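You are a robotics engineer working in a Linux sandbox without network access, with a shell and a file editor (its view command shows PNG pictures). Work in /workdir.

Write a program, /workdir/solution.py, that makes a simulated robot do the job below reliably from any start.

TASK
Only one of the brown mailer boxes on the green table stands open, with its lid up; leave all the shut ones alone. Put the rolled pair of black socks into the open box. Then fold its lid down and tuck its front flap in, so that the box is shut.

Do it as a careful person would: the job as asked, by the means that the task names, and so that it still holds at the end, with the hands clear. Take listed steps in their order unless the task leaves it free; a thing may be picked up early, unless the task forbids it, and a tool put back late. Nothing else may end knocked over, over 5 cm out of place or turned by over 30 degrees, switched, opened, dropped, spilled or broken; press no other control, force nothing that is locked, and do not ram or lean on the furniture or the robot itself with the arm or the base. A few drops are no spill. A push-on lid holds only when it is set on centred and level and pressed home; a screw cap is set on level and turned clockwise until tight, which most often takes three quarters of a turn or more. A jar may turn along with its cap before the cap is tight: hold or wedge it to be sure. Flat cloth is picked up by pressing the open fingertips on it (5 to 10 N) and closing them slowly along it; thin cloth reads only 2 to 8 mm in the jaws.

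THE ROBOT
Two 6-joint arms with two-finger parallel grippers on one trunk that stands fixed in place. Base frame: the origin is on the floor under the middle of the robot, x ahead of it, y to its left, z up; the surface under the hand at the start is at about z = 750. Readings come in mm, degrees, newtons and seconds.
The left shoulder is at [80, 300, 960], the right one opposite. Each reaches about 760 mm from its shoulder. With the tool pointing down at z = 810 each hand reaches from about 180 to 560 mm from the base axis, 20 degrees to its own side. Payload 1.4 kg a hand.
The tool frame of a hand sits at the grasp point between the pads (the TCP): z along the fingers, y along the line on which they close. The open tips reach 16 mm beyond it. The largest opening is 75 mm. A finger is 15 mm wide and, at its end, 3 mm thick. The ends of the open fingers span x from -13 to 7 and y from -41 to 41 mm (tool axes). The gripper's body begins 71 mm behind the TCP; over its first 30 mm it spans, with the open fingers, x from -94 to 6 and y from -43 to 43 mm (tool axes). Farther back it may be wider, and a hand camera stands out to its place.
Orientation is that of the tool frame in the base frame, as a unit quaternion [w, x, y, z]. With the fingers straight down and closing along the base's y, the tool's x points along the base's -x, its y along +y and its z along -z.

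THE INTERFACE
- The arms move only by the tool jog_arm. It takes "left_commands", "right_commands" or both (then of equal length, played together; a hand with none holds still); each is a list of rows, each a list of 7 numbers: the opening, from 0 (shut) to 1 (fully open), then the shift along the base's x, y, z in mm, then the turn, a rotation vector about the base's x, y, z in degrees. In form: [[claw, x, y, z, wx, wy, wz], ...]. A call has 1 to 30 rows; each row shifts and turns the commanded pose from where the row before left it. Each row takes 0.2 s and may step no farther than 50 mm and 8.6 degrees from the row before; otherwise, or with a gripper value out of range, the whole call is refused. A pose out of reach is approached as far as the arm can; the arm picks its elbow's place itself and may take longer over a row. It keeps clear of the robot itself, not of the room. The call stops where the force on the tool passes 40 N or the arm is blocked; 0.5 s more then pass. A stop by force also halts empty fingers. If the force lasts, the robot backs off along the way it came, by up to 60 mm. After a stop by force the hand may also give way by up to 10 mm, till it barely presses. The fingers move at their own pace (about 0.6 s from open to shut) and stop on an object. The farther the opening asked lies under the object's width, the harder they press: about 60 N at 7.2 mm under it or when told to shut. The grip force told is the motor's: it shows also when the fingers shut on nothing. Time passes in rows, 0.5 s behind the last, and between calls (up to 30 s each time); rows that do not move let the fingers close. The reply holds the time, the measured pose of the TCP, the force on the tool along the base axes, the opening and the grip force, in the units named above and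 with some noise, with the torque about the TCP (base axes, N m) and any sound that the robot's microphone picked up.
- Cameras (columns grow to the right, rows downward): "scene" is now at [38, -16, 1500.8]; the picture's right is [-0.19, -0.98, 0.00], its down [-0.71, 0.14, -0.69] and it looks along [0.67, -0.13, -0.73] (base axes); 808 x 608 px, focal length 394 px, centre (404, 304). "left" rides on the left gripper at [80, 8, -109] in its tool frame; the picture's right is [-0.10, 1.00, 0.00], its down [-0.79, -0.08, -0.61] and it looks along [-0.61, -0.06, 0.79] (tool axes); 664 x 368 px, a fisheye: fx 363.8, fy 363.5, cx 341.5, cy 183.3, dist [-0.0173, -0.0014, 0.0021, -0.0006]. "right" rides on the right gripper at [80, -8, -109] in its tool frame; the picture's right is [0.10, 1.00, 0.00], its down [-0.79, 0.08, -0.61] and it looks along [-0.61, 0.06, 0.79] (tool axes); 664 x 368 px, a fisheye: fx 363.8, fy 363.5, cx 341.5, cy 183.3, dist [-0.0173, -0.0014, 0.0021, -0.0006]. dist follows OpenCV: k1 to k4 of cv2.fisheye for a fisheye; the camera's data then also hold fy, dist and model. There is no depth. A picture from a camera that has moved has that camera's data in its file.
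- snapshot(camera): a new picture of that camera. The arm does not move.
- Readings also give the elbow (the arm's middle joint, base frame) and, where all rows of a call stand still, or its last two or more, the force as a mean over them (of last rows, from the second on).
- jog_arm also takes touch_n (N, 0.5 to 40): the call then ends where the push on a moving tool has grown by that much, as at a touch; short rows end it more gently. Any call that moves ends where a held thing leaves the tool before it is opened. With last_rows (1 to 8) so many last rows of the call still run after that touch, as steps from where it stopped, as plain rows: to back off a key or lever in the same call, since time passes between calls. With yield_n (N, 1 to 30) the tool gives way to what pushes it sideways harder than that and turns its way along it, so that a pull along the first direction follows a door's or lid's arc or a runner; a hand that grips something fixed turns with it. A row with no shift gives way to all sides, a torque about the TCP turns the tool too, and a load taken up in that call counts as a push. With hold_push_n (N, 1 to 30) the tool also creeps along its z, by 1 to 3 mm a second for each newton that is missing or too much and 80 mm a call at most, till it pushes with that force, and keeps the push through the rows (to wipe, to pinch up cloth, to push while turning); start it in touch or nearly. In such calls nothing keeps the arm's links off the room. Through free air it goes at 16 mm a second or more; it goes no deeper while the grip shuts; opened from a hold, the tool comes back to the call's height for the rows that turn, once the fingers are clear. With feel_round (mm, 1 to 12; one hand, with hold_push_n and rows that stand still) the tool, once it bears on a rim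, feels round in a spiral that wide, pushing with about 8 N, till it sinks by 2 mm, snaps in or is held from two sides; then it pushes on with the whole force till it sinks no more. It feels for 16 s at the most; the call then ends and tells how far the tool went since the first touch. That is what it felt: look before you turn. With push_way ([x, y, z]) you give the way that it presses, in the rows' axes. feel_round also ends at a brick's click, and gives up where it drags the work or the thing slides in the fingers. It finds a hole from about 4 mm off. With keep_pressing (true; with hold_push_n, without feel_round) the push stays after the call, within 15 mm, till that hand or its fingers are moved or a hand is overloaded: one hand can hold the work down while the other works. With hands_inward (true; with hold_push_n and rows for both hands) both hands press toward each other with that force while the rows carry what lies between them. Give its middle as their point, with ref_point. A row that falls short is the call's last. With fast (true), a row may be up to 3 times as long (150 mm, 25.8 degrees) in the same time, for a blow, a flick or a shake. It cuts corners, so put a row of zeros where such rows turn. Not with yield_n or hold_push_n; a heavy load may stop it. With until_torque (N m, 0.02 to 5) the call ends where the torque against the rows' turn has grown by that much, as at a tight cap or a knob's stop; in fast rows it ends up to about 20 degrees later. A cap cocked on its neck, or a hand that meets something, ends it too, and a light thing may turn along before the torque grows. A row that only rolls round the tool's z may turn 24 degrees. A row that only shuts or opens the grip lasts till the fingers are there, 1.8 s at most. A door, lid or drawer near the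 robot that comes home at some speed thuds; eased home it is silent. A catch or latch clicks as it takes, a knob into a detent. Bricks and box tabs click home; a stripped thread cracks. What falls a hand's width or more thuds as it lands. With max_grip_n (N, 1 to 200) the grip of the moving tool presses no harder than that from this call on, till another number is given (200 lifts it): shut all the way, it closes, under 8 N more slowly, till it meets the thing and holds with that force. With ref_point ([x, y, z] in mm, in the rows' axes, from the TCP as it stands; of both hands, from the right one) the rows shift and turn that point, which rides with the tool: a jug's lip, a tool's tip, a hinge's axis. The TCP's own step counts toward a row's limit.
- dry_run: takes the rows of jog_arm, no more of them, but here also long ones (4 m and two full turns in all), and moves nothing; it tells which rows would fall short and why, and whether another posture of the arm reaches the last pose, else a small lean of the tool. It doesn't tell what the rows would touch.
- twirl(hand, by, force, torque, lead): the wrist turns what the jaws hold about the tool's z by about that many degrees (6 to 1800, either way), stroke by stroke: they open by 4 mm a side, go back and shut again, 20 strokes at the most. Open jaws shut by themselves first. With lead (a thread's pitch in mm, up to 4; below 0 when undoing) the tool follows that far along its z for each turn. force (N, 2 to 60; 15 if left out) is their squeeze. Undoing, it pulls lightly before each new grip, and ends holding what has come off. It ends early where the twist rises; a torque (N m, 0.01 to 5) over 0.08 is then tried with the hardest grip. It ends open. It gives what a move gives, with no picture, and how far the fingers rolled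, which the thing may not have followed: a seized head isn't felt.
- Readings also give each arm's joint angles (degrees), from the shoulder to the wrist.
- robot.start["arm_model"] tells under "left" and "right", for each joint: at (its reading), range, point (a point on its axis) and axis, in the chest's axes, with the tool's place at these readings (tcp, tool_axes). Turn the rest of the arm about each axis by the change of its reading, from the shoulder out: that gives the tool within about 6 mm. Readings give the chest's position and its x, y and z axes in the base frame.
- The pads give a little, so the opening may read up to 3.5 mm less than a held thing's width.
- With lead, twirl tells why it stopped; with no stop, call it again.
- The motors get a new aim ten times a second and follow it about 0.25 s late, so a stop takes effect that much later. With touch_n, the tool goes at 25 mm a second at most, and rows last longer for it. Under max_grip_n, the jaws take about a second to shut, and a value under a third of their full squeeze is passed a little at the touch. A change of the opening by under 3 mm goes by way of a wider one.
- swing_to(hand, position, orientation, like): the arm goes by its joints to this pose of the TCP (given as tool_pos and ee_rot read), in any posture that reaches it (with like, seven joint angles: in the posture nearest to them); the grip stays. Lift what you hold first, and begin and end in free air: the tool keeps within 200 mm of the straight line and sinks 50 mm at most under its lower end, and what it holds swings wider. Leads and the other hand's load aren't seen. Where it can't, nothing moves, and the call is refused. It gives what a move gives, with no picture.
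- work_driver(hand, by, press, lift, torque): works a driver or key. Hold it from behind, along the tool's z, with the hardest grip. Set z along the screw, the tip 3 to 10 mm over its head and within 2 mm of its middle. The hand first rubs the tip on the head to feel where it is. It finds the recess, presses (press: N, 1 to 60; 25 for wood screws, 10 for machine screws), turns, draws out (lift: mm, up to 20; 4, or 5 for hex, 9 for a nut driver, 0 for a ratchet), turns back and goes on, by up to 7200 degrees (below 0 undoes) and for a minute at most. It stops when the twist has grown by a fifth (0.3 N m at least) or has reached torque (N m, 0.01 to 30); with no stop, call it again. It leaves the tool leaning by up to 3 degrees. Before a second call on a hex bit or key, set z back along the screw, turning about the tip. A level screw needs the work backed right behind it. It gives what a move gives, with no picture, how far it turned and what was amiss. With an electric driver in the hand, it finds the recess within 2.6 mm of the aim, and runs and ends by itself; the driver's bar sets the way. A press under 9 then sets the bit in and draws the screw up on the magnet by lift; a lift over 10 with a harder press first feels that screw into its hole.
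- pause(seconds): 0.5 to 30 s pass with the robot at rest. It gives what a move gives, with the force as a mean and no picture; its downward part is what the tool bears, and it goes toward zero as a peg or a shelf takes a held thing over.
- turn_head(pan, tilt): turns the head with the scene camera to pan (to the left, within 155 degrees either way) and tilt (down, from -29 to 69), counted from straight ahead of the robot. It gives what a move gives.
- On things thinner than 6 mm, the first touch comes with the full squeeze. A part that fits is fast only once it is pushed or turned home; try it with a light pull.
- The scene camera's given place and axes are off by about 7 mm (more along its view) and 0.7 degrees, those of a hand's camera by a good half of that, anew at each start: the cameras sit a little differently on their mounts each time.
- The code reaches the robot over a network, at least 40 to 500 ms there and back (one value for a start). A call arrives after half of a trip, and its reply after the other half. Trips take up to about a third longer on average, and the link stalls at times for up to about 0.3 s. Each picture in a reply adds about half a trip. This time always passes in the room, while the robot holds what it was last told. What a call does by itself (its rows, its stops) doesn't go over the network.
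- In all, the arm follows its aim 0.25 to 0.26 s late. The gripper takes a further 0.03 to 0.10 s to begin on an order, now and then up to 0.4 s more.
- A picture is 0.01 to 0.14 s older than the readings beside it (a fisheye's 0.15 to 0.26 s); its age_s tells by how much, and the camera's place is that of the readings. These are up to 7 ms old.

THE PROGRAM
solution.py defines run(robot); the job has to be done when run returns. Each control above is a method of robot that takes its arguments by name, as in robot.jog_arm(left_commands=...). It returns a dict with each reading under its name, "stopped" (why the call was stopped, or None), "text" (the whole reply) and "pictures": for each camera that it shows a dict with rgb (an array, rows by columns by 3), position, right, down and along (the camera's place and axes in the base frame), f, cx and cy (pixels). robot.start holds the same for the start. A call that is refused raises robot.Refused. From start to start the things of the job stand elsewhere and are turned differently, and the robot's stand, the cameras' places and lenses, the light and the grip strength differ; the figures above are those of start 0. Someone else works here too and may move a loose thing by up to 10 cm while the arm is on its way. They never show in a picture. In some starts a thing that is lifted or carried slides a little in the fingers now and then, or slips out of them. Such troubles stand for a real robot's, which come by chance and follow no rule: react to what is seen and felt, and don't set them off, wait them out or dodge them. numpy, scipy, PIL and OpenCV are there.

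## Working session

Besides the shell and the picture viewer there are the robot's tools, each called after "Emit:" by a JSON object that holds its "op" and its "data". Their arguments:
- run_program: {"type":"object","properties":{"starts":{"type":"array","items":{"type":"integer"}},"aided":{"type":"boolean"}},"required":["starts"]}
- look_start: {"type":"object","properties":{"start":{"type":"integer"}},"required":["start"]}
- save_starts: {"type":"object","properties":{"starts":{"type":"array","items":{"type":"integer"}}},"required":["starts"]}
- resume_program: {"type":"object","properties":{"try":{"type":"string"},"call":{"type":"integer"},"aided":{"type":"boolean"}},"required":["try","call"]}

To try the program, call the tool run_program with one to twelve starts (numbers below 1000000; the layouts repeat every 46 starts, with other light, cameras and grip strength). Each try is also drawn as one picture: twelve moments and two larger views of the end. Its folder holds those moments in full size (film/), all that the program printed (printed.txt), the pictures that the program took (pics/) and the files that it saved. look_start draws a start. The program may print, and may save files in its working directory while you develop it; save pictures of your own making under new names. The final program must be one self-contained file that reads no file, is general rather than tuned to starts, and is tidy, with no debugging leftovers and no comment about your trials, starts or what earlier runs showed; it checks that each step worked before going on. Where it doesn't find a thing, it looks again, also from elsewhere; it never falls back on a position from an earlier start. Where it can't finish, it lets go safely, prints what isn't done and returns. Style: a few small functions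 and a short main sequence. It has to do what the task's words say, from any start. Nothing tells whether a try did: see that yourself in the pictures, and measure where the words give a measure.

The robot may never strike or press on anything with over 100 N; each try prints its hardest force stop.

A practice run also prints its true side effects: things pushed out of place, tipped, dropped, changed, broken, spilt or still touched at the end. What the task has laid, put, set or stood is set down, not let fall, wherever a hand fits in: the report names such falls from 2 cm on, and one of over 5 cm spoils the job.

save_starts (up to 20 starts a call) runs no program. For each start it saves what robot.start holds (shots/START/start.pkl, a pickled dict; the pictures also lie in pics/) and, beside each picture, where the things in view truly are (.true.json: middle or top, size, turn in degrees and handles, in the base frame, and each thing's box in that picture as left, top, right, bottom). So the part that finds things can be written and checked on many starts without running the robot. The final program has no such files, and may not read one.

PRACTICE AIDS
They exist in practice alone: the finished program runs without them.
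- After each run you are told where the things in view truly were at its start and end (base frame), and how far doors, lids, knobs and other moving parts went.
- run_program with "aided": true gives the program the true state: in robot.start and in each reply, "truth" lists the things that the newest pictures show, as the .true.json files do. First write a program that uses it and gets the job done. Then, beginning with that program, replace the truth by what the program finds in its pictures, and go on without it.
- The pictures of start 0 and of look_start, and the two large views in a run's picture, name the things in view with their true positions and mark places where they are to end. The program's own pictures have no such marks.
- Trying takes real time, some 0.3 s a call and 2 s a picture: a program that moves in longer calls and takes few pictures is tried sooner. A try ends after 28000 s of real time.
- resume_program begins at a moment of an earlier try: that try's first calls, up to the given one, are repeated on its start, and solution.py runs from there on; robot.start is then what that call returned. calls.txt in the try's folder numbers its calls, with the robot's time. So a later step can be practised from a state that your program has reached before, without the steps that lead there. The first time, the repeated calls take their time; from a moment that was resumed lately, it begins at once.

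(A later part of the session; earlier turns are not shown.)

View /workdir/pics/m0.png

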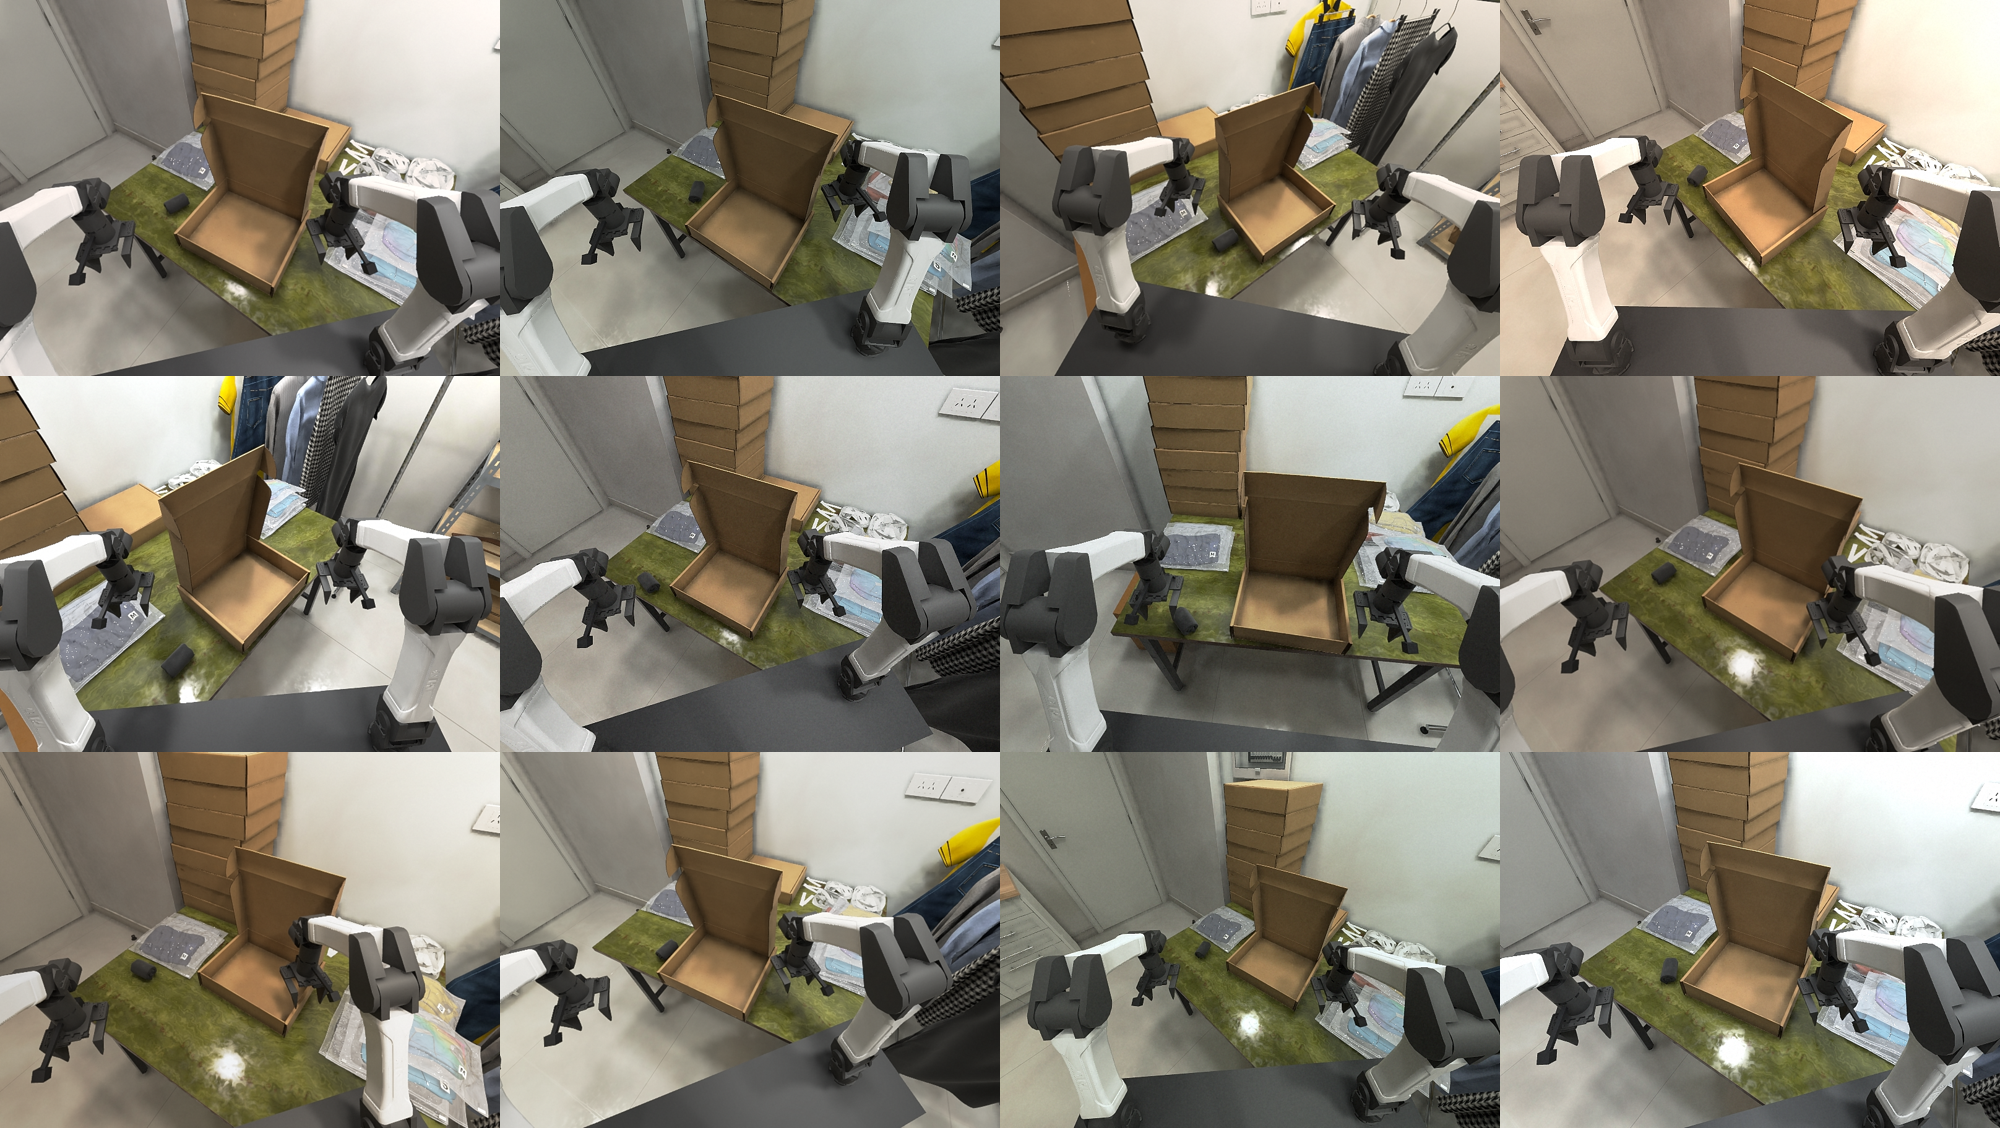

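```bash
cd /workdir; python3 -c "import mujoco; print(mujoco.__version__)"; python3 -c "
from PIL import Image
M=Image.new('RGB',(1800,1400))
for i,(s,b) in enumerate([(0,(260,130,560,490)),(2,(310,120,610,480)),(6,(340,130,640,490)),(4,(230,100,530,460))]):
    im=Image.open(f'shots/{s}/pics/000_scene.png').crop(b).resize((900,1080),Image.LANCZOS)
    im.save(f'pics/z{s}.png')
M=Image.new('RGB',(1800,1080))
M.paste(Image.open('pics/z0.png'),(0,0));M.paste(Image.open('pics/z4.png'),(900,0));M.save('pics/a.png')
"; cat shots/45/pics/000_scene.true.json | python3 -c "
import json,sys
for t in json.load(sys.stdin)['things']: print(t)"; cat shots/12/pics/000_scene.true.json | python3 -c "
import json,sys
for t in json.load(sys.stdin)['things']: print(t)"
```

```text
3.10.0
{'name': 'rolled socks', 'centre': [515.0, 233.0, 780.0], 'size': [85.0, 70.0, 59.0], 'yaw': -54.0, 'tilt': 0, 'foot_top_z': [750.0, 809.0], 'box': [229, 382, 283, 429]}
{'name': 'mailer box', 'top': [568.0, -90.0, 753.0], 'size': [324.0, 281.0], 'yaw': -90.0}
{'name': 'mailer box lid', 'centre': [693.0, -90.0, 979.0], 'handles': [[667.0, -90.0, 1127.0]], 'moves': 'turns', 'axis': [0.0, 1.0, 0.0], 'pivot': [719.0, -90.0, 832.0], 'now': 79.9, 'shut_open': [0.0, 112.0], 'box': [310, 194, 502, 308]}
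{'name': 'front flap', 'centre': [656.0, -90.0, 1166.0], 'handles': [[653.0, -90.0, 1204.0]], 'moves': 'turns', 'axis': [0.0, 1.0, 0.0], 'pivot': [666.0, -90.0, 1129.0], 'now': 90.0, 'shut_open': [0.0, 90.0], 'box': [295, 152, 522, 231]}
{'name': 'dust flap', 'centre': [660.0, -257.0, 971.0], 'handles': [[629.0, -257.0, 969.0]], 'moves': 'turns', 'axis': [-0.17, 0.0, 0.98], 'pivot': [692.0, -257.0, 981.0], 'now': 0.0, 'shut_open': [0.0, 60.0], 'box': [476, 199, 508, 312]}
{'name': 'mailer box', 'centre': [569.0, -90.0, 792.0], 'size': [360.0, 303.0, 84.0], 'yaw': -90.0, 'tilt': 0, 'foot_top_z': [750.0, 834.0], 'box': [323, 295, 522, 449]}
{'name': 'dust flap', 'centre': [660.0, 77.0, 971.0], 'handles': [[629.0, 77.0, 969.0]], 'moves': 'turns', 'axis': [0.17, 0.0, -0.98], 'pivot': [692.0, 77.0, 981.0], 'now': 0.0, 'shut_open': [0.0, 60.0], 'box': [310, 211, 332, 325]}
{'name': 'bagged navy top', 'centre': [817.0, 327.0, 782.0], 'size': [335.0, 246.0, 54.0], 'yaw': -88.0, 'tilt': 1, 'foot_top_z': [753.0, 811.0], 'box': [169, 266, 305, 349]}
{'name': 'rolled socks', 'centre': [266.0, 616.0, 780.0], 'size': [85.0, 70.0, 59.0], 'yaw': 162.0, 'tilt': 0, 'foot_top_z': [750.0, 809.0], 'box': [212, 314, 260, 354]}
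{'name': 'mailer box', 'top': [383.0, 260.0, 753.0], 'size': [324.0, 281.0], 'yaw': -90.0}
{'name': 'mailer box lid', 'centre': [508.0, 260.0, 979.0], 'handles': [[482.0, 260.0, 1127.0]], 'moves': 'turns', 'axis': [0.0, 1.0, 0.0], 'pivot': [534.0, 260.0, 832.0], 'now': 79.9, 'shut_open': [0.0, 112.0], 'box': [348, 171, 543, 334]}
{'name': 'front flap', 'centre': [471.0, 260.0, 1166.0], 'handles': [[468.0, 260.0, 1204.0]], 'moves': 'turns', 'axis': [0.0, 1.0, 0.0], 'pivot': [481.0, 260.0, 1129.0], 'now': 90.0, 'shut_open': [0.0, 90.0], 'box': [317, 125, 565, 274]}
{'name': 'bagged light blue top', 'centre': [579.0, -222.0, 798.0], 'size': [316.0, 207.0, 59.0], 'yaw': -88.0, 'tilt': 1, 'foot_top_z': [764.0, 832.0], 'box': [577, 332, 766, 499]}
{'name': 'bagged grey top', 'centre': [579.0, -191.0, 783.0], 'size': [310.0, 218.0, 37.0], 'yaw': -91.0, 'tilt': 1, 'foot_top_z': [762.0, 803.0], 'box': [556, 329, 738, 493]}
{'name': 'bagged rainbow top', 'centre': [635.0, -262.0, 815.0], 'size': [316.0, 215.0, 81.0], 'yaw': -93.0, 'tilt': 2, 'foot_top_z': [767.0, 863.0], 'box': [612, 318, 795, 447]}
{'name': 'bagged black top', 'centre': [607.0, -184.0, 764.0], 'size': [338.0, 262.0, 29.0], 'yaw': -92.0, 'tilt': 0, 'foot_top_z': [750.0, 779.0], 'box': [546, 311, 736, 495]}
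{'name': 'dust flap', 'centre': [475.0, 427.0, 971.0], 'handles': [[444.0, 427.0, 969.0]], 'moves': 'turns', 'axis': [0.17, 0.0, -0.98], 'pivot': [507.0, 427.0, 981.0], 'now': 0.0, 'shut_open': [0.0, 60.0], 'box': [330, 176, 375, 290]}
{'name': 'dust flap', 'centre': [475.0, 93.0, 971.0], 'handles': [[444.0, 93.0, 969.0]], 'moves': 'turns', 'axis': [-0.17, 0.0, 0.98], 'pivot': [507.0, 93.0, 981.0], 'now': 0.0, 'shut_open': [0.0, 60.0], 'box': [501, 245, 542, 357]}
{'name': 'mailer box', 'centre': [384.0, 260.0, 792.0], 'size': [360.0, 303.0, 84.0], 'yaw': -90.0, 'tilt': 0, 'foot_top_z': [750.0, 834.0], 'box': [281, 274, 520, 487]}
{'name': 'bagged navy top', 'centre': [617.0, 677.0, 782.0], 'size': [335.0, 246.0, 54.0], 'yaw': -88.0, 'tilt': 1, 'foot_top_z': [753.0, 811.0], 'box': [244, 196, 353, 291]}
{'name': 'dress on a hanger', 'centre': [466.0, -728.0, 803.0], 'size': [499.0, 1128.0, 49.0], 'yaw': 89.0, 'tilt': 90, 'foot_top_z': [230.0, 1377.0], 'handles': [[468.0, -730.0, 1299.0]], 'box': [724, 561, 808, 608]}
```

View /workdir/pics/a.png

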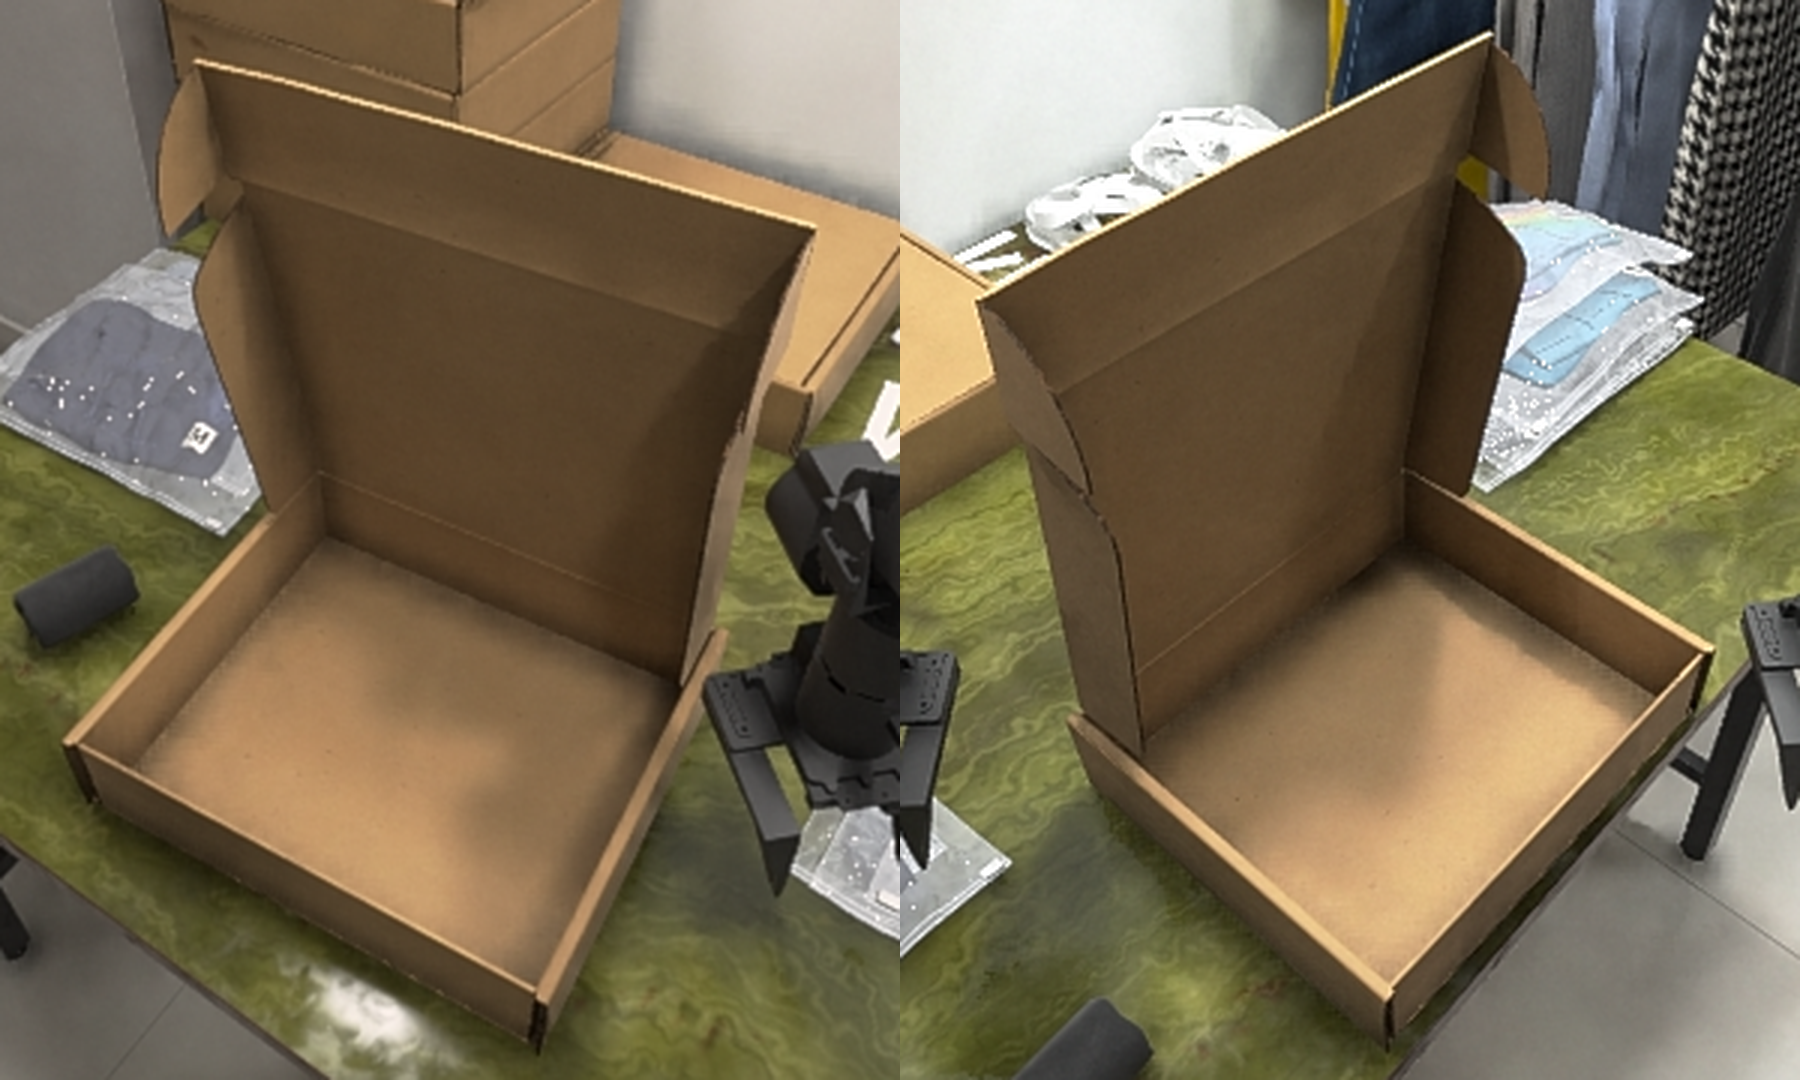

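```bash
cd /workdir; mkdir -p dev; cat > dev/kin.py <<'E'
import numpy as np
import cv2
from scipy.spatial.transform import Rotation as Rot

def unit(v):
    v = np.asarray(v, float)
    return v / np.linalg.norm(v)

def turn(axis, degrees):
    return cv2.Rodrigues(unit(axis) * np.radians(degrees))[0]

def rotvec(R):
    return Rot.from_matrix(R).as_rotvec()

class Chain:
    JOINTS = [0, 1, 3, 4, 5, 6]
    def __init__(self, start, side):
        m = start["arm_model"][side]
        C, c = np.array(start["chest axes"]).T, np.array(start["chest position"])
        self.at = np.array(m["at"])[self.JOINTS]
        self.range = np.array(m["range"])[self.JOINTS]
        self.points = np.array(m["point"])[self.JOINTS] @ C.T + c
        self.axes = np.array([unit(a) for a in np.array(m["axis"])[self.JOINTS]]) @ C.T
        self.tcp = C @ m["tcp"] + c
        self.tool = Rot.from_matrix(C @ np.array(m["tool_axes"]).T).as_matrix()
    def forward(self, q):
        R, t, pts, axes = np.eye(3), np.zeros(3), [], []
        for p, a, d in zip(self.points, self.axes, np.radians(q - self.at)):
            pts.append(R @ p + t); axes.append(R @ a)
            R = R @ cv2.Rodrigues(a * d)[0]
            t = pts[-1] - R @ p
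        return R @ self.tcp + t, R @ self.tool, np.array(pts), np.array(axes)
    def inverse(self, p, R, q, margin=3.0):
        q = np.array(q, float)
        for _ in range(40):
            pos, rot, pts, axes = self.forward(q)
            err = np.r_[p - pos, 200 * cv2.Rodrigues(R @ rot.T)[0].ravel()]
            if np.linalg.norm(err) < 0.3:
                return q
            J = np.c_[np.cross(axes, pos - pts), 200 * axes].T
            dq = np.degrees(np.linalg.solve(J.T @ J + 30 * np.eye(6), J.T @ err))
            q = np.clip(q + dq * min(1, 30 / np.abs(dq).max()), self.range[:, 0] + margin, self.range[:, 1] - margin)
        return None
E
cat > dev/t1.py <<'E'
import pickle,sys
from kin import *
np.set_printoptions(precision=2,suppress=True)
for s in (0,12):
  st=pickle.load(open(f'../shots/{s}/start.pkl','rb'))
  for side in ('left','right'):
    c=Chain(st,side)
    p,R,pts,ax=c.forward(np.array([0,0,0,0,90,0.]))
    print(side,p,R,pts,ax,sep='\n')
    q=st[side+'_ee_rot']; print(np.degrees(rotvec(Rot.from_quat(q[1:]+q[:1]).as_matrix()@c.tool.T)))
E
cd dev; python3 t1.py | head -60
```

```text
left
[  64.07  299.95 1709.25]
[[ 1.  0.  0.]
 [-0.  1.  0.]
 [-0. -0.  1.]]
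[[  60.    299.9   919.1 ]
 [  80.    299.9   960.  ]
 [  80.01  299.88 1223.99]
 [  20.05  299.87 1468.96]
 [ -19.46  299.96 1542.96]
 [  20.03  299.9  1578.26]]
[[ 0.  0. -1.]
 [ 0.  1.  0.]
 [ 0.  1.  0.]
 [ 0.  1. -0.]
 [-1.  0.  0.]
 [-0. -0. -1.]]
[-0.08  0.03  0.09]
right
[  63.9  -300.11 1709.35]
[[ 1. -0. -0.]
 [ 0.  1.  0.]
 [ 0. -0.  1.]]
[[  60.   -300.1   919.1 ]
 [  80.   -300.09  960.  ]
 [  79.97 -300.06 1224.01]
 [  19.92 -300.1  1469.  ]
 [ -19.61 -300.07 1543.05]
 [  19.92 -300.06 1578.3 ]]
[[ 0.  0.  1.]
 [ 0.  1.  0.]
 [ 0.  1. -0.]
 [ 0.  1.  0.]
 [ 1. -0.  0.]
 [-0. -0.  1.]]
[-0.09 -0.02  0.06]
left
[  63.96  299.92 1709.31]
[[ 1. -0.  0.]
 [ 0.  1.  0.]
 [-0. -0.  1.]]
[[  60.    299.9   919.2 ]
 [  80.04  299.89  960.1 ]
 [  80.02  299.83 1224.07]
 [  20.03  299.86 1469.03]
 [ -19.45  299.92 1543.02]
 [  19.97  299.94 1578.33]]
[[ 0.  0. -1.]
 [-0.  1.  0.]
 [-0.  1.  0.]
 [-0.  1.  0.]
 [-1. -0.  0.]
 [-0. -0. -1.]]
[ 0.02 -0.01 -0.02]
right
[  64.11 -300.15 1709.49]
[[ 1. -0.  0.]
 [ 0.  1. -0.]
 [-0.  0.  1.]]
[[  60.   -300.1   919.2 ]
```

```bash
cd /workdir; cat > dev/core.py <<'E'
import numpy as np
import cv2
from scipy.spatial.transform import Rotation as Rot

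UPPER, FORE, FORE_BEND, WRIST, HAND, CRANK = 264.0, 252.2, np.radians(13.76), 74.0, 166.3, 44.0
LIMITS = np.radians([[-140, 140], [-85, 115], [22, 172], [-85, 85], [-80, 80], [-114, 114]])
SIGN = {"left": 1, "right": -1}

def unit(v):
    v = np.asarray(v, float)
    return v / np.linalg.norm(v, axis=-1, keepdims=True)

def about(axis, angle):
    return Rot.from_rotvec(np.multiply.outer(angle, np.eye(3)[axis])).as_matrix()

def inverse(base, p, R):
    """Joint angles (n x 6) for tool poses; NaN where out of reach."""
    p, R = np.atleast_2d(p), R.reshape(-1, 3, 3)
    w = p - HAND * R[:, :, 2] - CRANK * R[:, :, 0] - base
    yaw = np.arctan2(w[:, 1], w[:, 0])
    M = about(2, -yaw) @ R
    pitch = np.arctan2(M[:, 0, 2], M[:, 2, 2]) % (2 * np.pi)
    side, roll = -np.arcsin(np.clip(M[:, 1, 2], -1, 1)), np.arctan2(M[:, 1, 0], M[:, 1, 1])
    r = np.hypot(w[:, 0], w[:, 1]) - 20 - WRIST * np.sin(pitch)
    h = w[:, 2] - WRIST * np.cos(pitch)
    c = (r * r + h * h - UPPER ** 2 - FORE ** 2) / (2 * UPPER * FORE)
    bend = np.arccos(np.where(np.abs(c) < 1, c, np.nan))
    shoulder = np.arctan2(r, h) - np.arctan2(FORE * np.sin(bend), UPPER + FORE * np.cos(bend))
    elbow = bend + FORE_BEND
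    return np.stack([yaw, shoulder, elbow, pitch - shoulder - elbow, side, roll], 1)

def forward(base, q):
    q = np.atleast_2d(q)
    Z = about(2, q[:, 0])
    link = lambda n, a: n * (Z @ about(1, a))[:, :, 2]
    shoulder = base + 20 * Z[:, :, 0]
    elbow = shoulder + link(UPPER, q[:, 1])
    w4 = elbow + link(FORE, q[:, 1] + q[:, 2] - FORE_BEND)
    pitch = q[:, 1:4].sum(1)
    w5 = w4 + link(WRIST, pitch)
    R = Z @ about(1, pitch) @ about(0, q[:, 4]) @ about(2, q[:, 5])
    return w5 + HAND * R[:, :, 2] + CRANK * R[:, :, 0], R, np.stack([shoulder, elbow, w4, w5], 1)

def slack(q):
    return np.nan_to_num(np.minimum(q - LIMITS[:, 0], LIMITS[:, 1] - q), nan=-9).min(-1)
E
cat > dev/t1.py <<'E'
import pickle,sys
from kin import Chain
from core import *
np.set_printoptions(precision=2,suppress=True)
st=pickle.load(open(f'../shots/0/start.pkl','rb'))
for side in ('left','right'):
    c=Chain(st,side); s=SIGN[side]
    qq=np.array([20,30,80,20,120,40.])
    p,R,pts,ax=c.forward(qq)
    base=np.array([60,300*s,960.])
    q=inverse(base,p,R); print(np.degrees(q), forward(base,q)[0]-p)
E
cd dev; python3 t1.py
cat > exp1.py <<'E'

np.set_printoptions(precision=1, suppress=True, linewidth=200)
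class Arm:
    def __init__(s, robot, side):
        s.robot, s.side = robot, side
        s.base = np.array([60, 300. * SIGN[side], 960])
        s.read(robot.start); s.p, s.R = s.mp.copy(), s.mR.copy(); s.claw = s.width / 75
    def read(s, r):
        s.r = r
        s.mp = np.array(r[s.side + "_tool_pos"]); s.mR = Rot.from_quat(r[s.side + "_ee_rot"], scalar_first=True).as_matrix()
        s.width = r[s.side + "_gripper_width"]; s.f = np.array(r[s.side + "_wrist_force"])
    def go(s, p, R, claw=None, step=40, hold=0, tag="", **kw):
        if claw is not None: s.claw = claw
        p = np.array(p, float)
        w = Rot.from_matrix(R @ s.R.T).as_rotvec(degrees=True)
        n = int(max(np.linalg.norm(p - s.p) / step, np.linalg.norm(w) / 8)) + 1
        rows = [[min(1,s.claw), *((p - s.p) / n), *(w / n)]] * n + [[min(1,s.claw),0,0,0,0,0,0]] * hold
        s.read(s.robot.jog_arm(**{s.side + "_commands": [[float(x) for x in r] for r in rows]}, **kw))
        s.p, s.R = p, R
        print(tag, s.side, "t", s.r["time"], "cmd", p, "err", s.mp - p, Rot.from_matrix(s.mR @ R.T).as_rotvec(degrees=True), "dq", np.degrees(inverse(s.base, s.mp, s.mR) - inverse(s.base, p, R))[0], "F", s.f, s.r["stopped"], list(s.r["pictures"]))
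def frame(z, x):
    z = unit(z); y = unit(np.cross(z, x)); return np.stack([np.cross(y, z), y, z], 1)
def run(robot):
    L, Rr = Arm(robot, "left"), Arm(robot, "right")
    D = frame([0, 0, -1], [-1, 0, 0])
    L.go([400, 300, 950], D); print(L.r["text"]); print(L.r.keys())
    L.go([400, 300, 950], D); L.go([400, 300, 950], D)
    L.go([500, 233, 900], D); L.go([500, 233, 900], D); L.go([500, 233, 900], D)
    robot.snapshot(camera="left")
    for k in range(1, 7): L.go([500, 233 + 2 * k, 900], D)
    for k in range(1, 7): L.go([500, 245, 900 + 2 * k], D)
    L.go([350, 150, 900], D); robot.snapshot(camera="left")
    L.go([350, 80, 830], D); robot.snapshot(camera="left")
    L.go([350, 80, 950], D)
    L.go([380, 100, 1200], frame([1, -1, 0], [0, 0, -1]), claw=1); robot.snapshot(camera="scene"); robot.snapshot(camera="left")
    L.go([380, 100, 1200], frame([1, -1, 0], [-1, -1, 0]), claw=1); robot.snapshot(camera="scene"); robot.snapshot(camera="left")
    L.go([380, 100, 1200], frame([1, -1, 0], [-1, -1, -1.4]), claw=0); robot.snapshot(camera="scene"); robot.snapshot(camera="left")
    L.go([380, 100, 1200], frame([1, -1, 0], [1, 1, -1.4]), claw=0); r=robot.snapshot(camera="scene")
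    print(r["text"])
E
cat core.py exp1.py > ../solution.py
```

```text
[[-20.01  30.01  80.    20.   -30.01 -40.01]] [[-0. -0. -0.]]
[[19.99 30.   80.   20.   29.99 39.99]] [[ 0.  0. -0.]]
```

Emit:
{"op": "run_program", "data": {"starts": [45], "aided": true}}

```text
start 45: the program ran to its end; ended at 34 s after 35 calls; force stops 0; side effects: none; picture: runs/004_start45/film.png
truly, at the start (base frame, mm): rolled socks middle [515.0, 233.0, 780.0], turned -54.0 degrees; mailer box top [568.0, -90.0, 753.0], turned -90.0 degrees; mailer box lid middle [693.0, -90.0, 979.0], turned to 79.9 degrees (shut 0.0, open 112.0); front flap middle [656.0, -90.0, 1166.0], turned to 90.0 degrees (shut 0.0, open 90.0); dust flap middle [660.0, -257.0, 971.0], turned to 0.0 degrees (shut 0.0, open 60.0); mailer box middle [569.0, -90.0, 792.0], turned -90.0 degrees; dust flap middle [660.0, 77.0, 971.0], turned to 0.0 degrees (shut 0.0, open 60.0); bagged navy top middle [817.0, 327.0, 782.0], turned -88.0 degrees
truly, at the end (base frame, mm): rolled socks middle [515.0, 233.0, 780.0], turned -54.0 degrees; mailer box top [568.0, -90.0, 753.0], turned -90.0 degrees; mailer box lid middle [693.0, -90.0, 979.0], turned to 79.9 degrees (shut 0.0, open 112.0); front flap middle [656.0, -90.0, 1166.0], turned to 90.0 degrees (shut 0.0, open 90.0); dust flap middle [660.0, -257.0, 971.0], turned to 0.0 degrees (shut 0.0, open 60.0); mailer box middle [569.0, -90.0, 792.0], turned -90.0 degrees; dust flap middle [660.0, 77.0, 971.0], turned to 0.0 degrees (shut 0.0, open 60.0)
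truly, parts that move: mailer box lid turns from 0 (shut) to 112 (open) degrees: 79.9 at the start, 79.9 to 79.9 on the way, 79.9 at the end; front flap turns from 0 (shut) to 90 (open) degrees: 90 at the start, 90 to 90 on the way, 90 at the end; dust flap turns from 0 (shut) to 60 (open) degrees: 0 at the start, 0 to 0 on the way, 0 at the end; dust flap turns from 0 (shut) to 60 (open) degrees: 0 at the start, 0 to 0 on the way, 0 at the end
-2.6  0.1] dq [ 0.2  0.1 -0.5 -2.3 -0.1  0.1] F [ 4.4 -1.1  0.1] None []
 left t 7.9 cmd [500. 237. 900.] err [ 9.3 -0.7 -3.1] [-0.1 -2.1  0.2] dq [ 0.   0.2  0.  -2.3 -0.2 -0.2] F [3.4 0.  0.9] None []
 left t 8.8 cmd [500. 239. 900.] err [ 5.4 -0.7 -6.6] [ 0.  -1.   0.2] dq [-0.   0.2  0.9 -2.2 -0.1 -0.3] F [ 2.6  0.5 -0.3] None []
 left t 9.6 cmd [500. 241. 900.] err [ 5.6 -2.1 -6.3] [ 0.  -1.1  0.1] dq [-0.2  0.2  0.9 -2.2 -0.1 -0.3] F [-3.3 -0.2 -2.8] None []
 left t 10.4 cmd [500. 243. 900.] err [ 6.8 -2.5 -5.4] [ 0.  -1.3  0.1] dq [-0.2  0.6 -0.1 -1.8 -0.2 -0.4] F [-4.2 -0.1 -2.8] None []
 left t 11.3 cmd [500. 245. 900.] err [ 7.8 -2.6 -4.6] [ 0.  -1.5  0.1] dq [-0.2  0.6 -0.4 -1.7 -0.2 -0.4] F [ 7.2 -2.2  0.1] None []
 left t 12.2 cmd [500. 245. 902.] err [ 8.5 -2.2 -5.7] [ 0.  -1.7  0.1] dq [-0.2  0.4  0.2 -2.3 -0.2 -0.3] F [-3.2 -0.5 -3.3] None []
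 left t 13.0 cmd [500. 245. 904.] err [11.  -1.8 -5. ] [-0.1 -2.4  0.1] dq [-0.1  0.3  0.3 -2.9 -0.2 -0.2] F [-4.3 -0.2 -3.1] None []
 left t 13.8 cmd [500. 245. 906.] err [12.  -2.1 -6. ] [-0.1 -2.7  0.1] dq [-0.1  0.   0.9 -3.7 -0.2 -0.3] F [-4.9 -0.2 -3.5] None []
 left t 14.7 cmd [500. 245. 908.] err [17.4 -2.7 -1.9] [-0.2 -4.4  0.1] dq [-0.2 -0.3  0.5 -4.5 -0.3 -0.3] F [-14.    1.4  -4.9] None []
 left t 15.6 cmd [500. 245. 910.] err [23.  -3.4  1. ] [-0.5 -6.   0.1] dq [-0.2 -0.7  0.2 -5.6 -0.2 -0.3] F [-14.1   0.7  -4.8] None []
 left t 16.4 cmd [500. 245. 912.] err [23.1 -3.5 -0.7] [-0.5 -6.   0.1] dq [-0.2 -0.8  0.8 -6.  -0.2 -0.3] F [-11.3   1.4  -5. ] None []
 left t 18.1 cmd [350. 150. 900.] err [ 0.6 -0.4  0.3] [0.1 0.2 0. ] dq [-0.   0.4 -0.6  0.4 -0.  -0. ] F [ 6.4 -2.5 -0.1] None []
 left t 19.5 cmd [350.  80. 830.] err [-4.1  2.3  2.3] [-0.1  0.1  0.1] dq [ 0.  -1.1  1.3 -0.1  0.2 -0.1] F [-4.1  3.2  0. ] None []
 left t 21.2 cmd [350.  80. 950.] err [-2.6  1.2 -7.2] [0.3 0.8 0.1] dq [ 0.   0.2  1.5 -0.8  0.2 -0.1] F [-2.6  2.3 -2.1] None []
 left t 24.4 cmd [ 380.  100. 1200.] err [-0.9 -3.2 -1.7] [ 0.2  0.6 -0.2] dq [-0.7  0.3 -0.3  0.6 -0.6 -0.1] F [ 3.1 -3.1  5. ] None []
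 left t 28.0 cmd [ 380.  100. 1200.] err [-1.9 -0.8  2.1] [ 0.  -0.5  0.1] dq [-0.3 -0.4  0.  -0.  -0.4  0.2] F [ 0.6 -0.8  2.8] None []
 left t 30.3 cmd [ 380.  100. 1200.] err [ 1.2  0.1 -5.5] [-0.1  0.6 -0.3] dq [ 0.3  0.3  0.8 -0.8  0.6 -0.3] F [ 1.5 -0.2  0.3] None []
 left t 33.8 cmd [ 380.  100. 1200.] err [ 1.9 -1.  -1.3] [ 0.1  0.7 -0. ] dq [ 0.1  0.6 -0.6  0.5  0.1 -0.3] F [ 1.4 -1.6  2.9] None []
taken
```

```bash
cd /workdir/runs/004_start45; head -c 3800 printed.txt; ls . pics film; head -5 calls.txt | cut -c1-300
```

```text
 left t 1.0 cmd [400. 300. 950.] err [ 2.5  2.5 -6.4] [0.5 0.5 0. ] dq [ 0.2  1.1 -0.1 -0.6 -0.5  0.2] F [-1.   1.  -2.4] None []
time: 1.0
left_tool_pos: [402.5, 302.5, 943.6]
left_ee_rot: [-0.004, 0.0, 1.0, 0.004]
left_wrist_force: [-1.0, 1.0, -2.4]
left_torque: [0.0, -0.08, -0.04]
left_gripper_width: 75.2
left_grip_force: 0.0
left_joint angles: [-0.2, 26.2, 0.0, 80.5, 73.7, 90.4, -0.2]
left_elbow: [196.9, 301.0, 1197.0]
right_tool_pos: [399.6, -303.8, 884.7]
right_ee_rot: [0.005, 0.001, 1.0, -0.003]
right_wrist_force: [0.2, 0.2, 1.1]
right_torque: [-0.02, -0.01, 0.05]
right_gripper_width: 75.2
right_grip_force: 0.1
right_joint angles: [-0.4, 26.7, 0.0, 93.2, 59.4, 90.4, -0.2]
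right_elbow: [199.0, -301.1, 1195.9]
left joints allow a turn about the tool's z of: [120.0, -120.0]
chest position: [-0.1, 0.0, 960.0]
chest axes: [[1.0, 0.0, 0.0], [0.0, 1.0, 0.0], [0.0, 0.0, 1.0]]
head pan, tilt: [-5.7, 45.0]
dict_keys(['stopped', 'text', 'time', 'left_tool_pos', 'left_ee_rot', 'left_wrist_force', 'left_torque', 'left_gripper_width', 'left_grip_force', 'left_joint angles', 'left_elbow', 'right_tool_pos', 'right_ee_rot', 'right_wrist_force', 'right_torque', 'right_gripper_width', 'right_grip_force', 'right_joint angles', 'right_elbow', "left joints allow a turn about the tool's z of", 'chest position', 'chest axes', 'head pan, tilt', 'truth', 'pictures'])
 left t 1.9 cmd [400. 300. 950.] err [ 2.6  2.6 -6.4] [0.5 0.5 0. ] dq [ 0.2  1.1 -0.1 -0.6 -0.5  0.2] F [-0.2  0.5 -1.8] None []
 left t 2.7 cmd [400. 300. 950.] err [ 2.6  2.6 -6.3] [0.5 0.5 0. ] dq [ 0.2  1.1 -0.1 -0.5 -0.5  0.2] F [-0.9  1.2 -2.2] None []
 left t 4.3 cmd [500. 233. 900.] err [10.3  2.1  1. ] [-0.2 -2.9  0.1] dq [ 0.4 -0.8  0.9 -2.9 -0.2  0.3] F [-6.2  1.1 -2.3] None []
 left t 5.1 cmd [500. 233. 900.] err [13.9  1.6  2.2] [-0.3 -3.6  0.1] dq [ 0.4 -0.4 -0.2 -2.9 -0.1  0.3] F [-10.5   1.7  -3.1] None []
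 left t 6.0 cmd [500. 233. 900.] err [14.   1.6  2.3] [-0.3 -3.6  0.1] dq [ 0.4 -0.4 -0.4 -2.8 -0.1  0.3] F [-7.9  1.7 -2.2] None []
 left t 7.0 cmd [500. 235. 900.] err [11.3  0.4 -0.4] [-0.2 -2.6  0.1] dq [ 0.2  0.1 -0.5 -2.3 -0.1  0.1] F [ 4.4 -1.1  0.1] None []
 left t 7.9 cmd [500. 237. 900.] err [ 9.3 -0.7 -3.1] [-0.1 -2.1  0.2] dq [ 0.   0.2  0.  -2.3 -0.2 -0.2] F [3.4 0.  0.9] None []
 left t 8.8 cmd [500. 239. 900.] err [ 5.4 -0.7 -6.6] [ 0.  -1.   0.2] dq [-0.   0.2  0.9 -2.2 -0.1 -0.3] F [ 2.6  0.5 -0.3] None []
 left t 9.6 cmd [500. 241. 900.] err [ 5.6 -2.1 -6.3] [ 0.  -1.1  0.1] dq [-0.2  0.2  0.9 -2.2 -0.1 -0.3] F [-3.3 -0.2 -2.8] None []
 left t 10.4 cmd [500. 243. 900.] err [ 6.8 -2.5 -5.4] [ 0.  -1.3  0.1] dq [-0.2  0.6 -0.1 -1.8 -0.2 -0.4] F [-4.2 -0.1 -2.8] None []
 left t 11.3 cmd [500. 245. 900.] err [ 7.8 -2.6 -4.6] [ 0.  -1.5  0.1] dq [-0.2  0.6 -0.4 -1.7 -0.2 -0.4] F [ 7.2 -2.2  0.1] None []
 left t 12.2 cmd [500. 245. 902.] err [ 8.5 -2.2 -5.7] [ 0.  -1.7  0.1] dq [-0.2  0.4  0.2 -2.3 -0.2 -0.3] F [-3.2 -0.5 -3.3] None []
 left t 13.0 cmd [500. 245. 904.] err [11.  -1.8 -5. ] [-0.1 -2.4  0.1] dq [-0.1  0.3  0.3 -2.9 -0.2 -0.2] F [-4.3 -0.2 -3.1] None []
 left t 13.8 cmd [500. 245. 906.] err [12.  -2.1 -6. ] [-0.1 -2.7  0.1] dq [-0.1  0.   0.9 -3.7 -0.2 -0.3] F [-4.9 -0.2 -3.5] None []
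 left t 14.7 cmd [500. 245. 908.] err [17.4 -2.7 -1.9] [-0.2 -4.4  0.1] dq [-0.2 -0.3  0.5 -4.5 -0.3 -0.3] F [-14.    1.4  -4.9] None []
 left t 15.6 cmd [500. 245. 910.] err [23.  -3.4  1. ] [-0.5 -6.   0.1] dq [-0.2 -0.7  0.2 -5.6 -0.2 -0.3] F [-14.1   0.7  -4.8] None []
 left t 16.4 cmd [500. 245. 912.] err [23.1 -3.5 -0.7] [-0.5 -6.   0.1] dq [-0.2 -0.8  0.8 -6.  -0.2 -0.3] F [-11.3   1.4  -5. ] None []
 left t 18.1 cmd [350. 150. 900.] err [ 0.6 -0.4  0.3] [0.1 0.2 0. ] dq [-0.   0.4 -0.6  0.4 -0.  -0. ] F [ 6.4 -2.5 -0.1] None []
 left t 19.5 cmd [350.  80.:
calls.txt
film
film.png
pics
printed.txt
solution.py

film:
00_0s.png
01_5s.png
02_10s.png
03_10s.png
04_16s.png
05_21s.png
06_25s.png
07_28s.png
08_30s.png
09_30s.png
10_34s.png
11_34s.png

pics:
000_left.json
000_left.png
000_right.json
000_right.png
000_scene.json
000_scene.png
008_left.json
008_left.png
024_left.json
024_left.png
026_left.json
026_left.png
030_scene.json
030_scene.png
031_left.json
031_left.png
033_scene.json
033_scene.png
034_left.json
034_left.png
036_scene.json
036_scene.png
037_left.json
037_left.png
039_scene.json
039_scene.png
1 1.0 s jog_arm
2 1.9 s jog_arm
3 2.7 s jog_arm
4 4.3 s jog_arm
5 5.1 s jog_arm
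```

View /workdir/runs/004_start45/film.png

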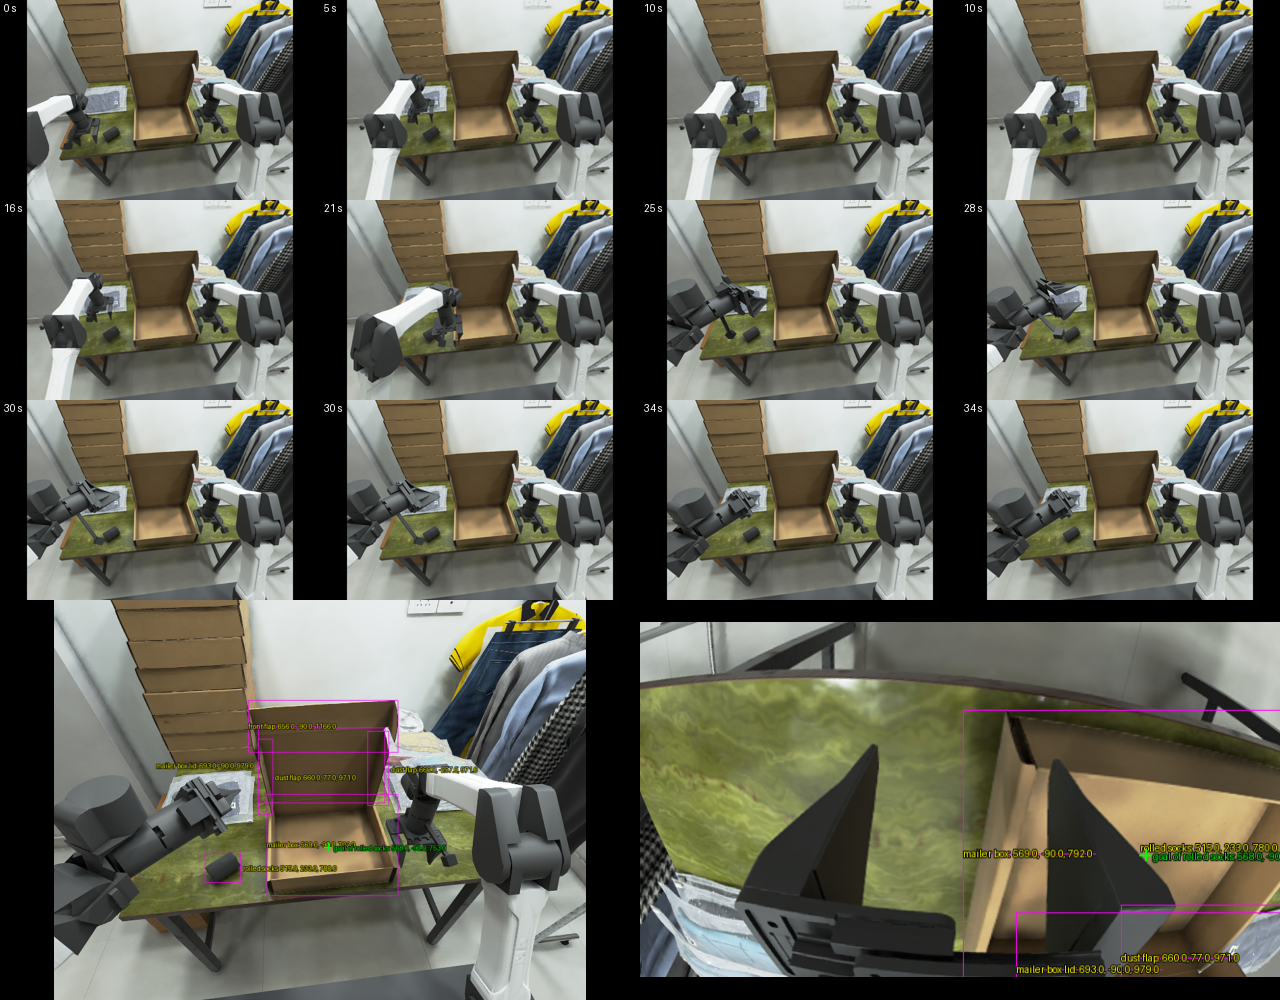

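```bash
cd /workdir/runs/004_start45/pics; python3 -c "
from PIL import Image
M=Image.new('RGB',(1600,1100))
for i,n in enumerate(['030','033','036','039']):
    M.paste(Image.open(n+'_scene.png').crop((100,210,400,440)).point(lambda v:255*(v/255)**.6).resize((480,368),Image.LANCZOS),((i%2)*480,(i//2)*368))
for i,n in enumerate(['008','024','026']):
    M.paste(Image.open(n+'_left.png'),(950,i*368))
M.paste(Image.open('037_left.png'),(0,736))
M.save('/workdir/pics/a.png')
"
```

```text
(no output)
```

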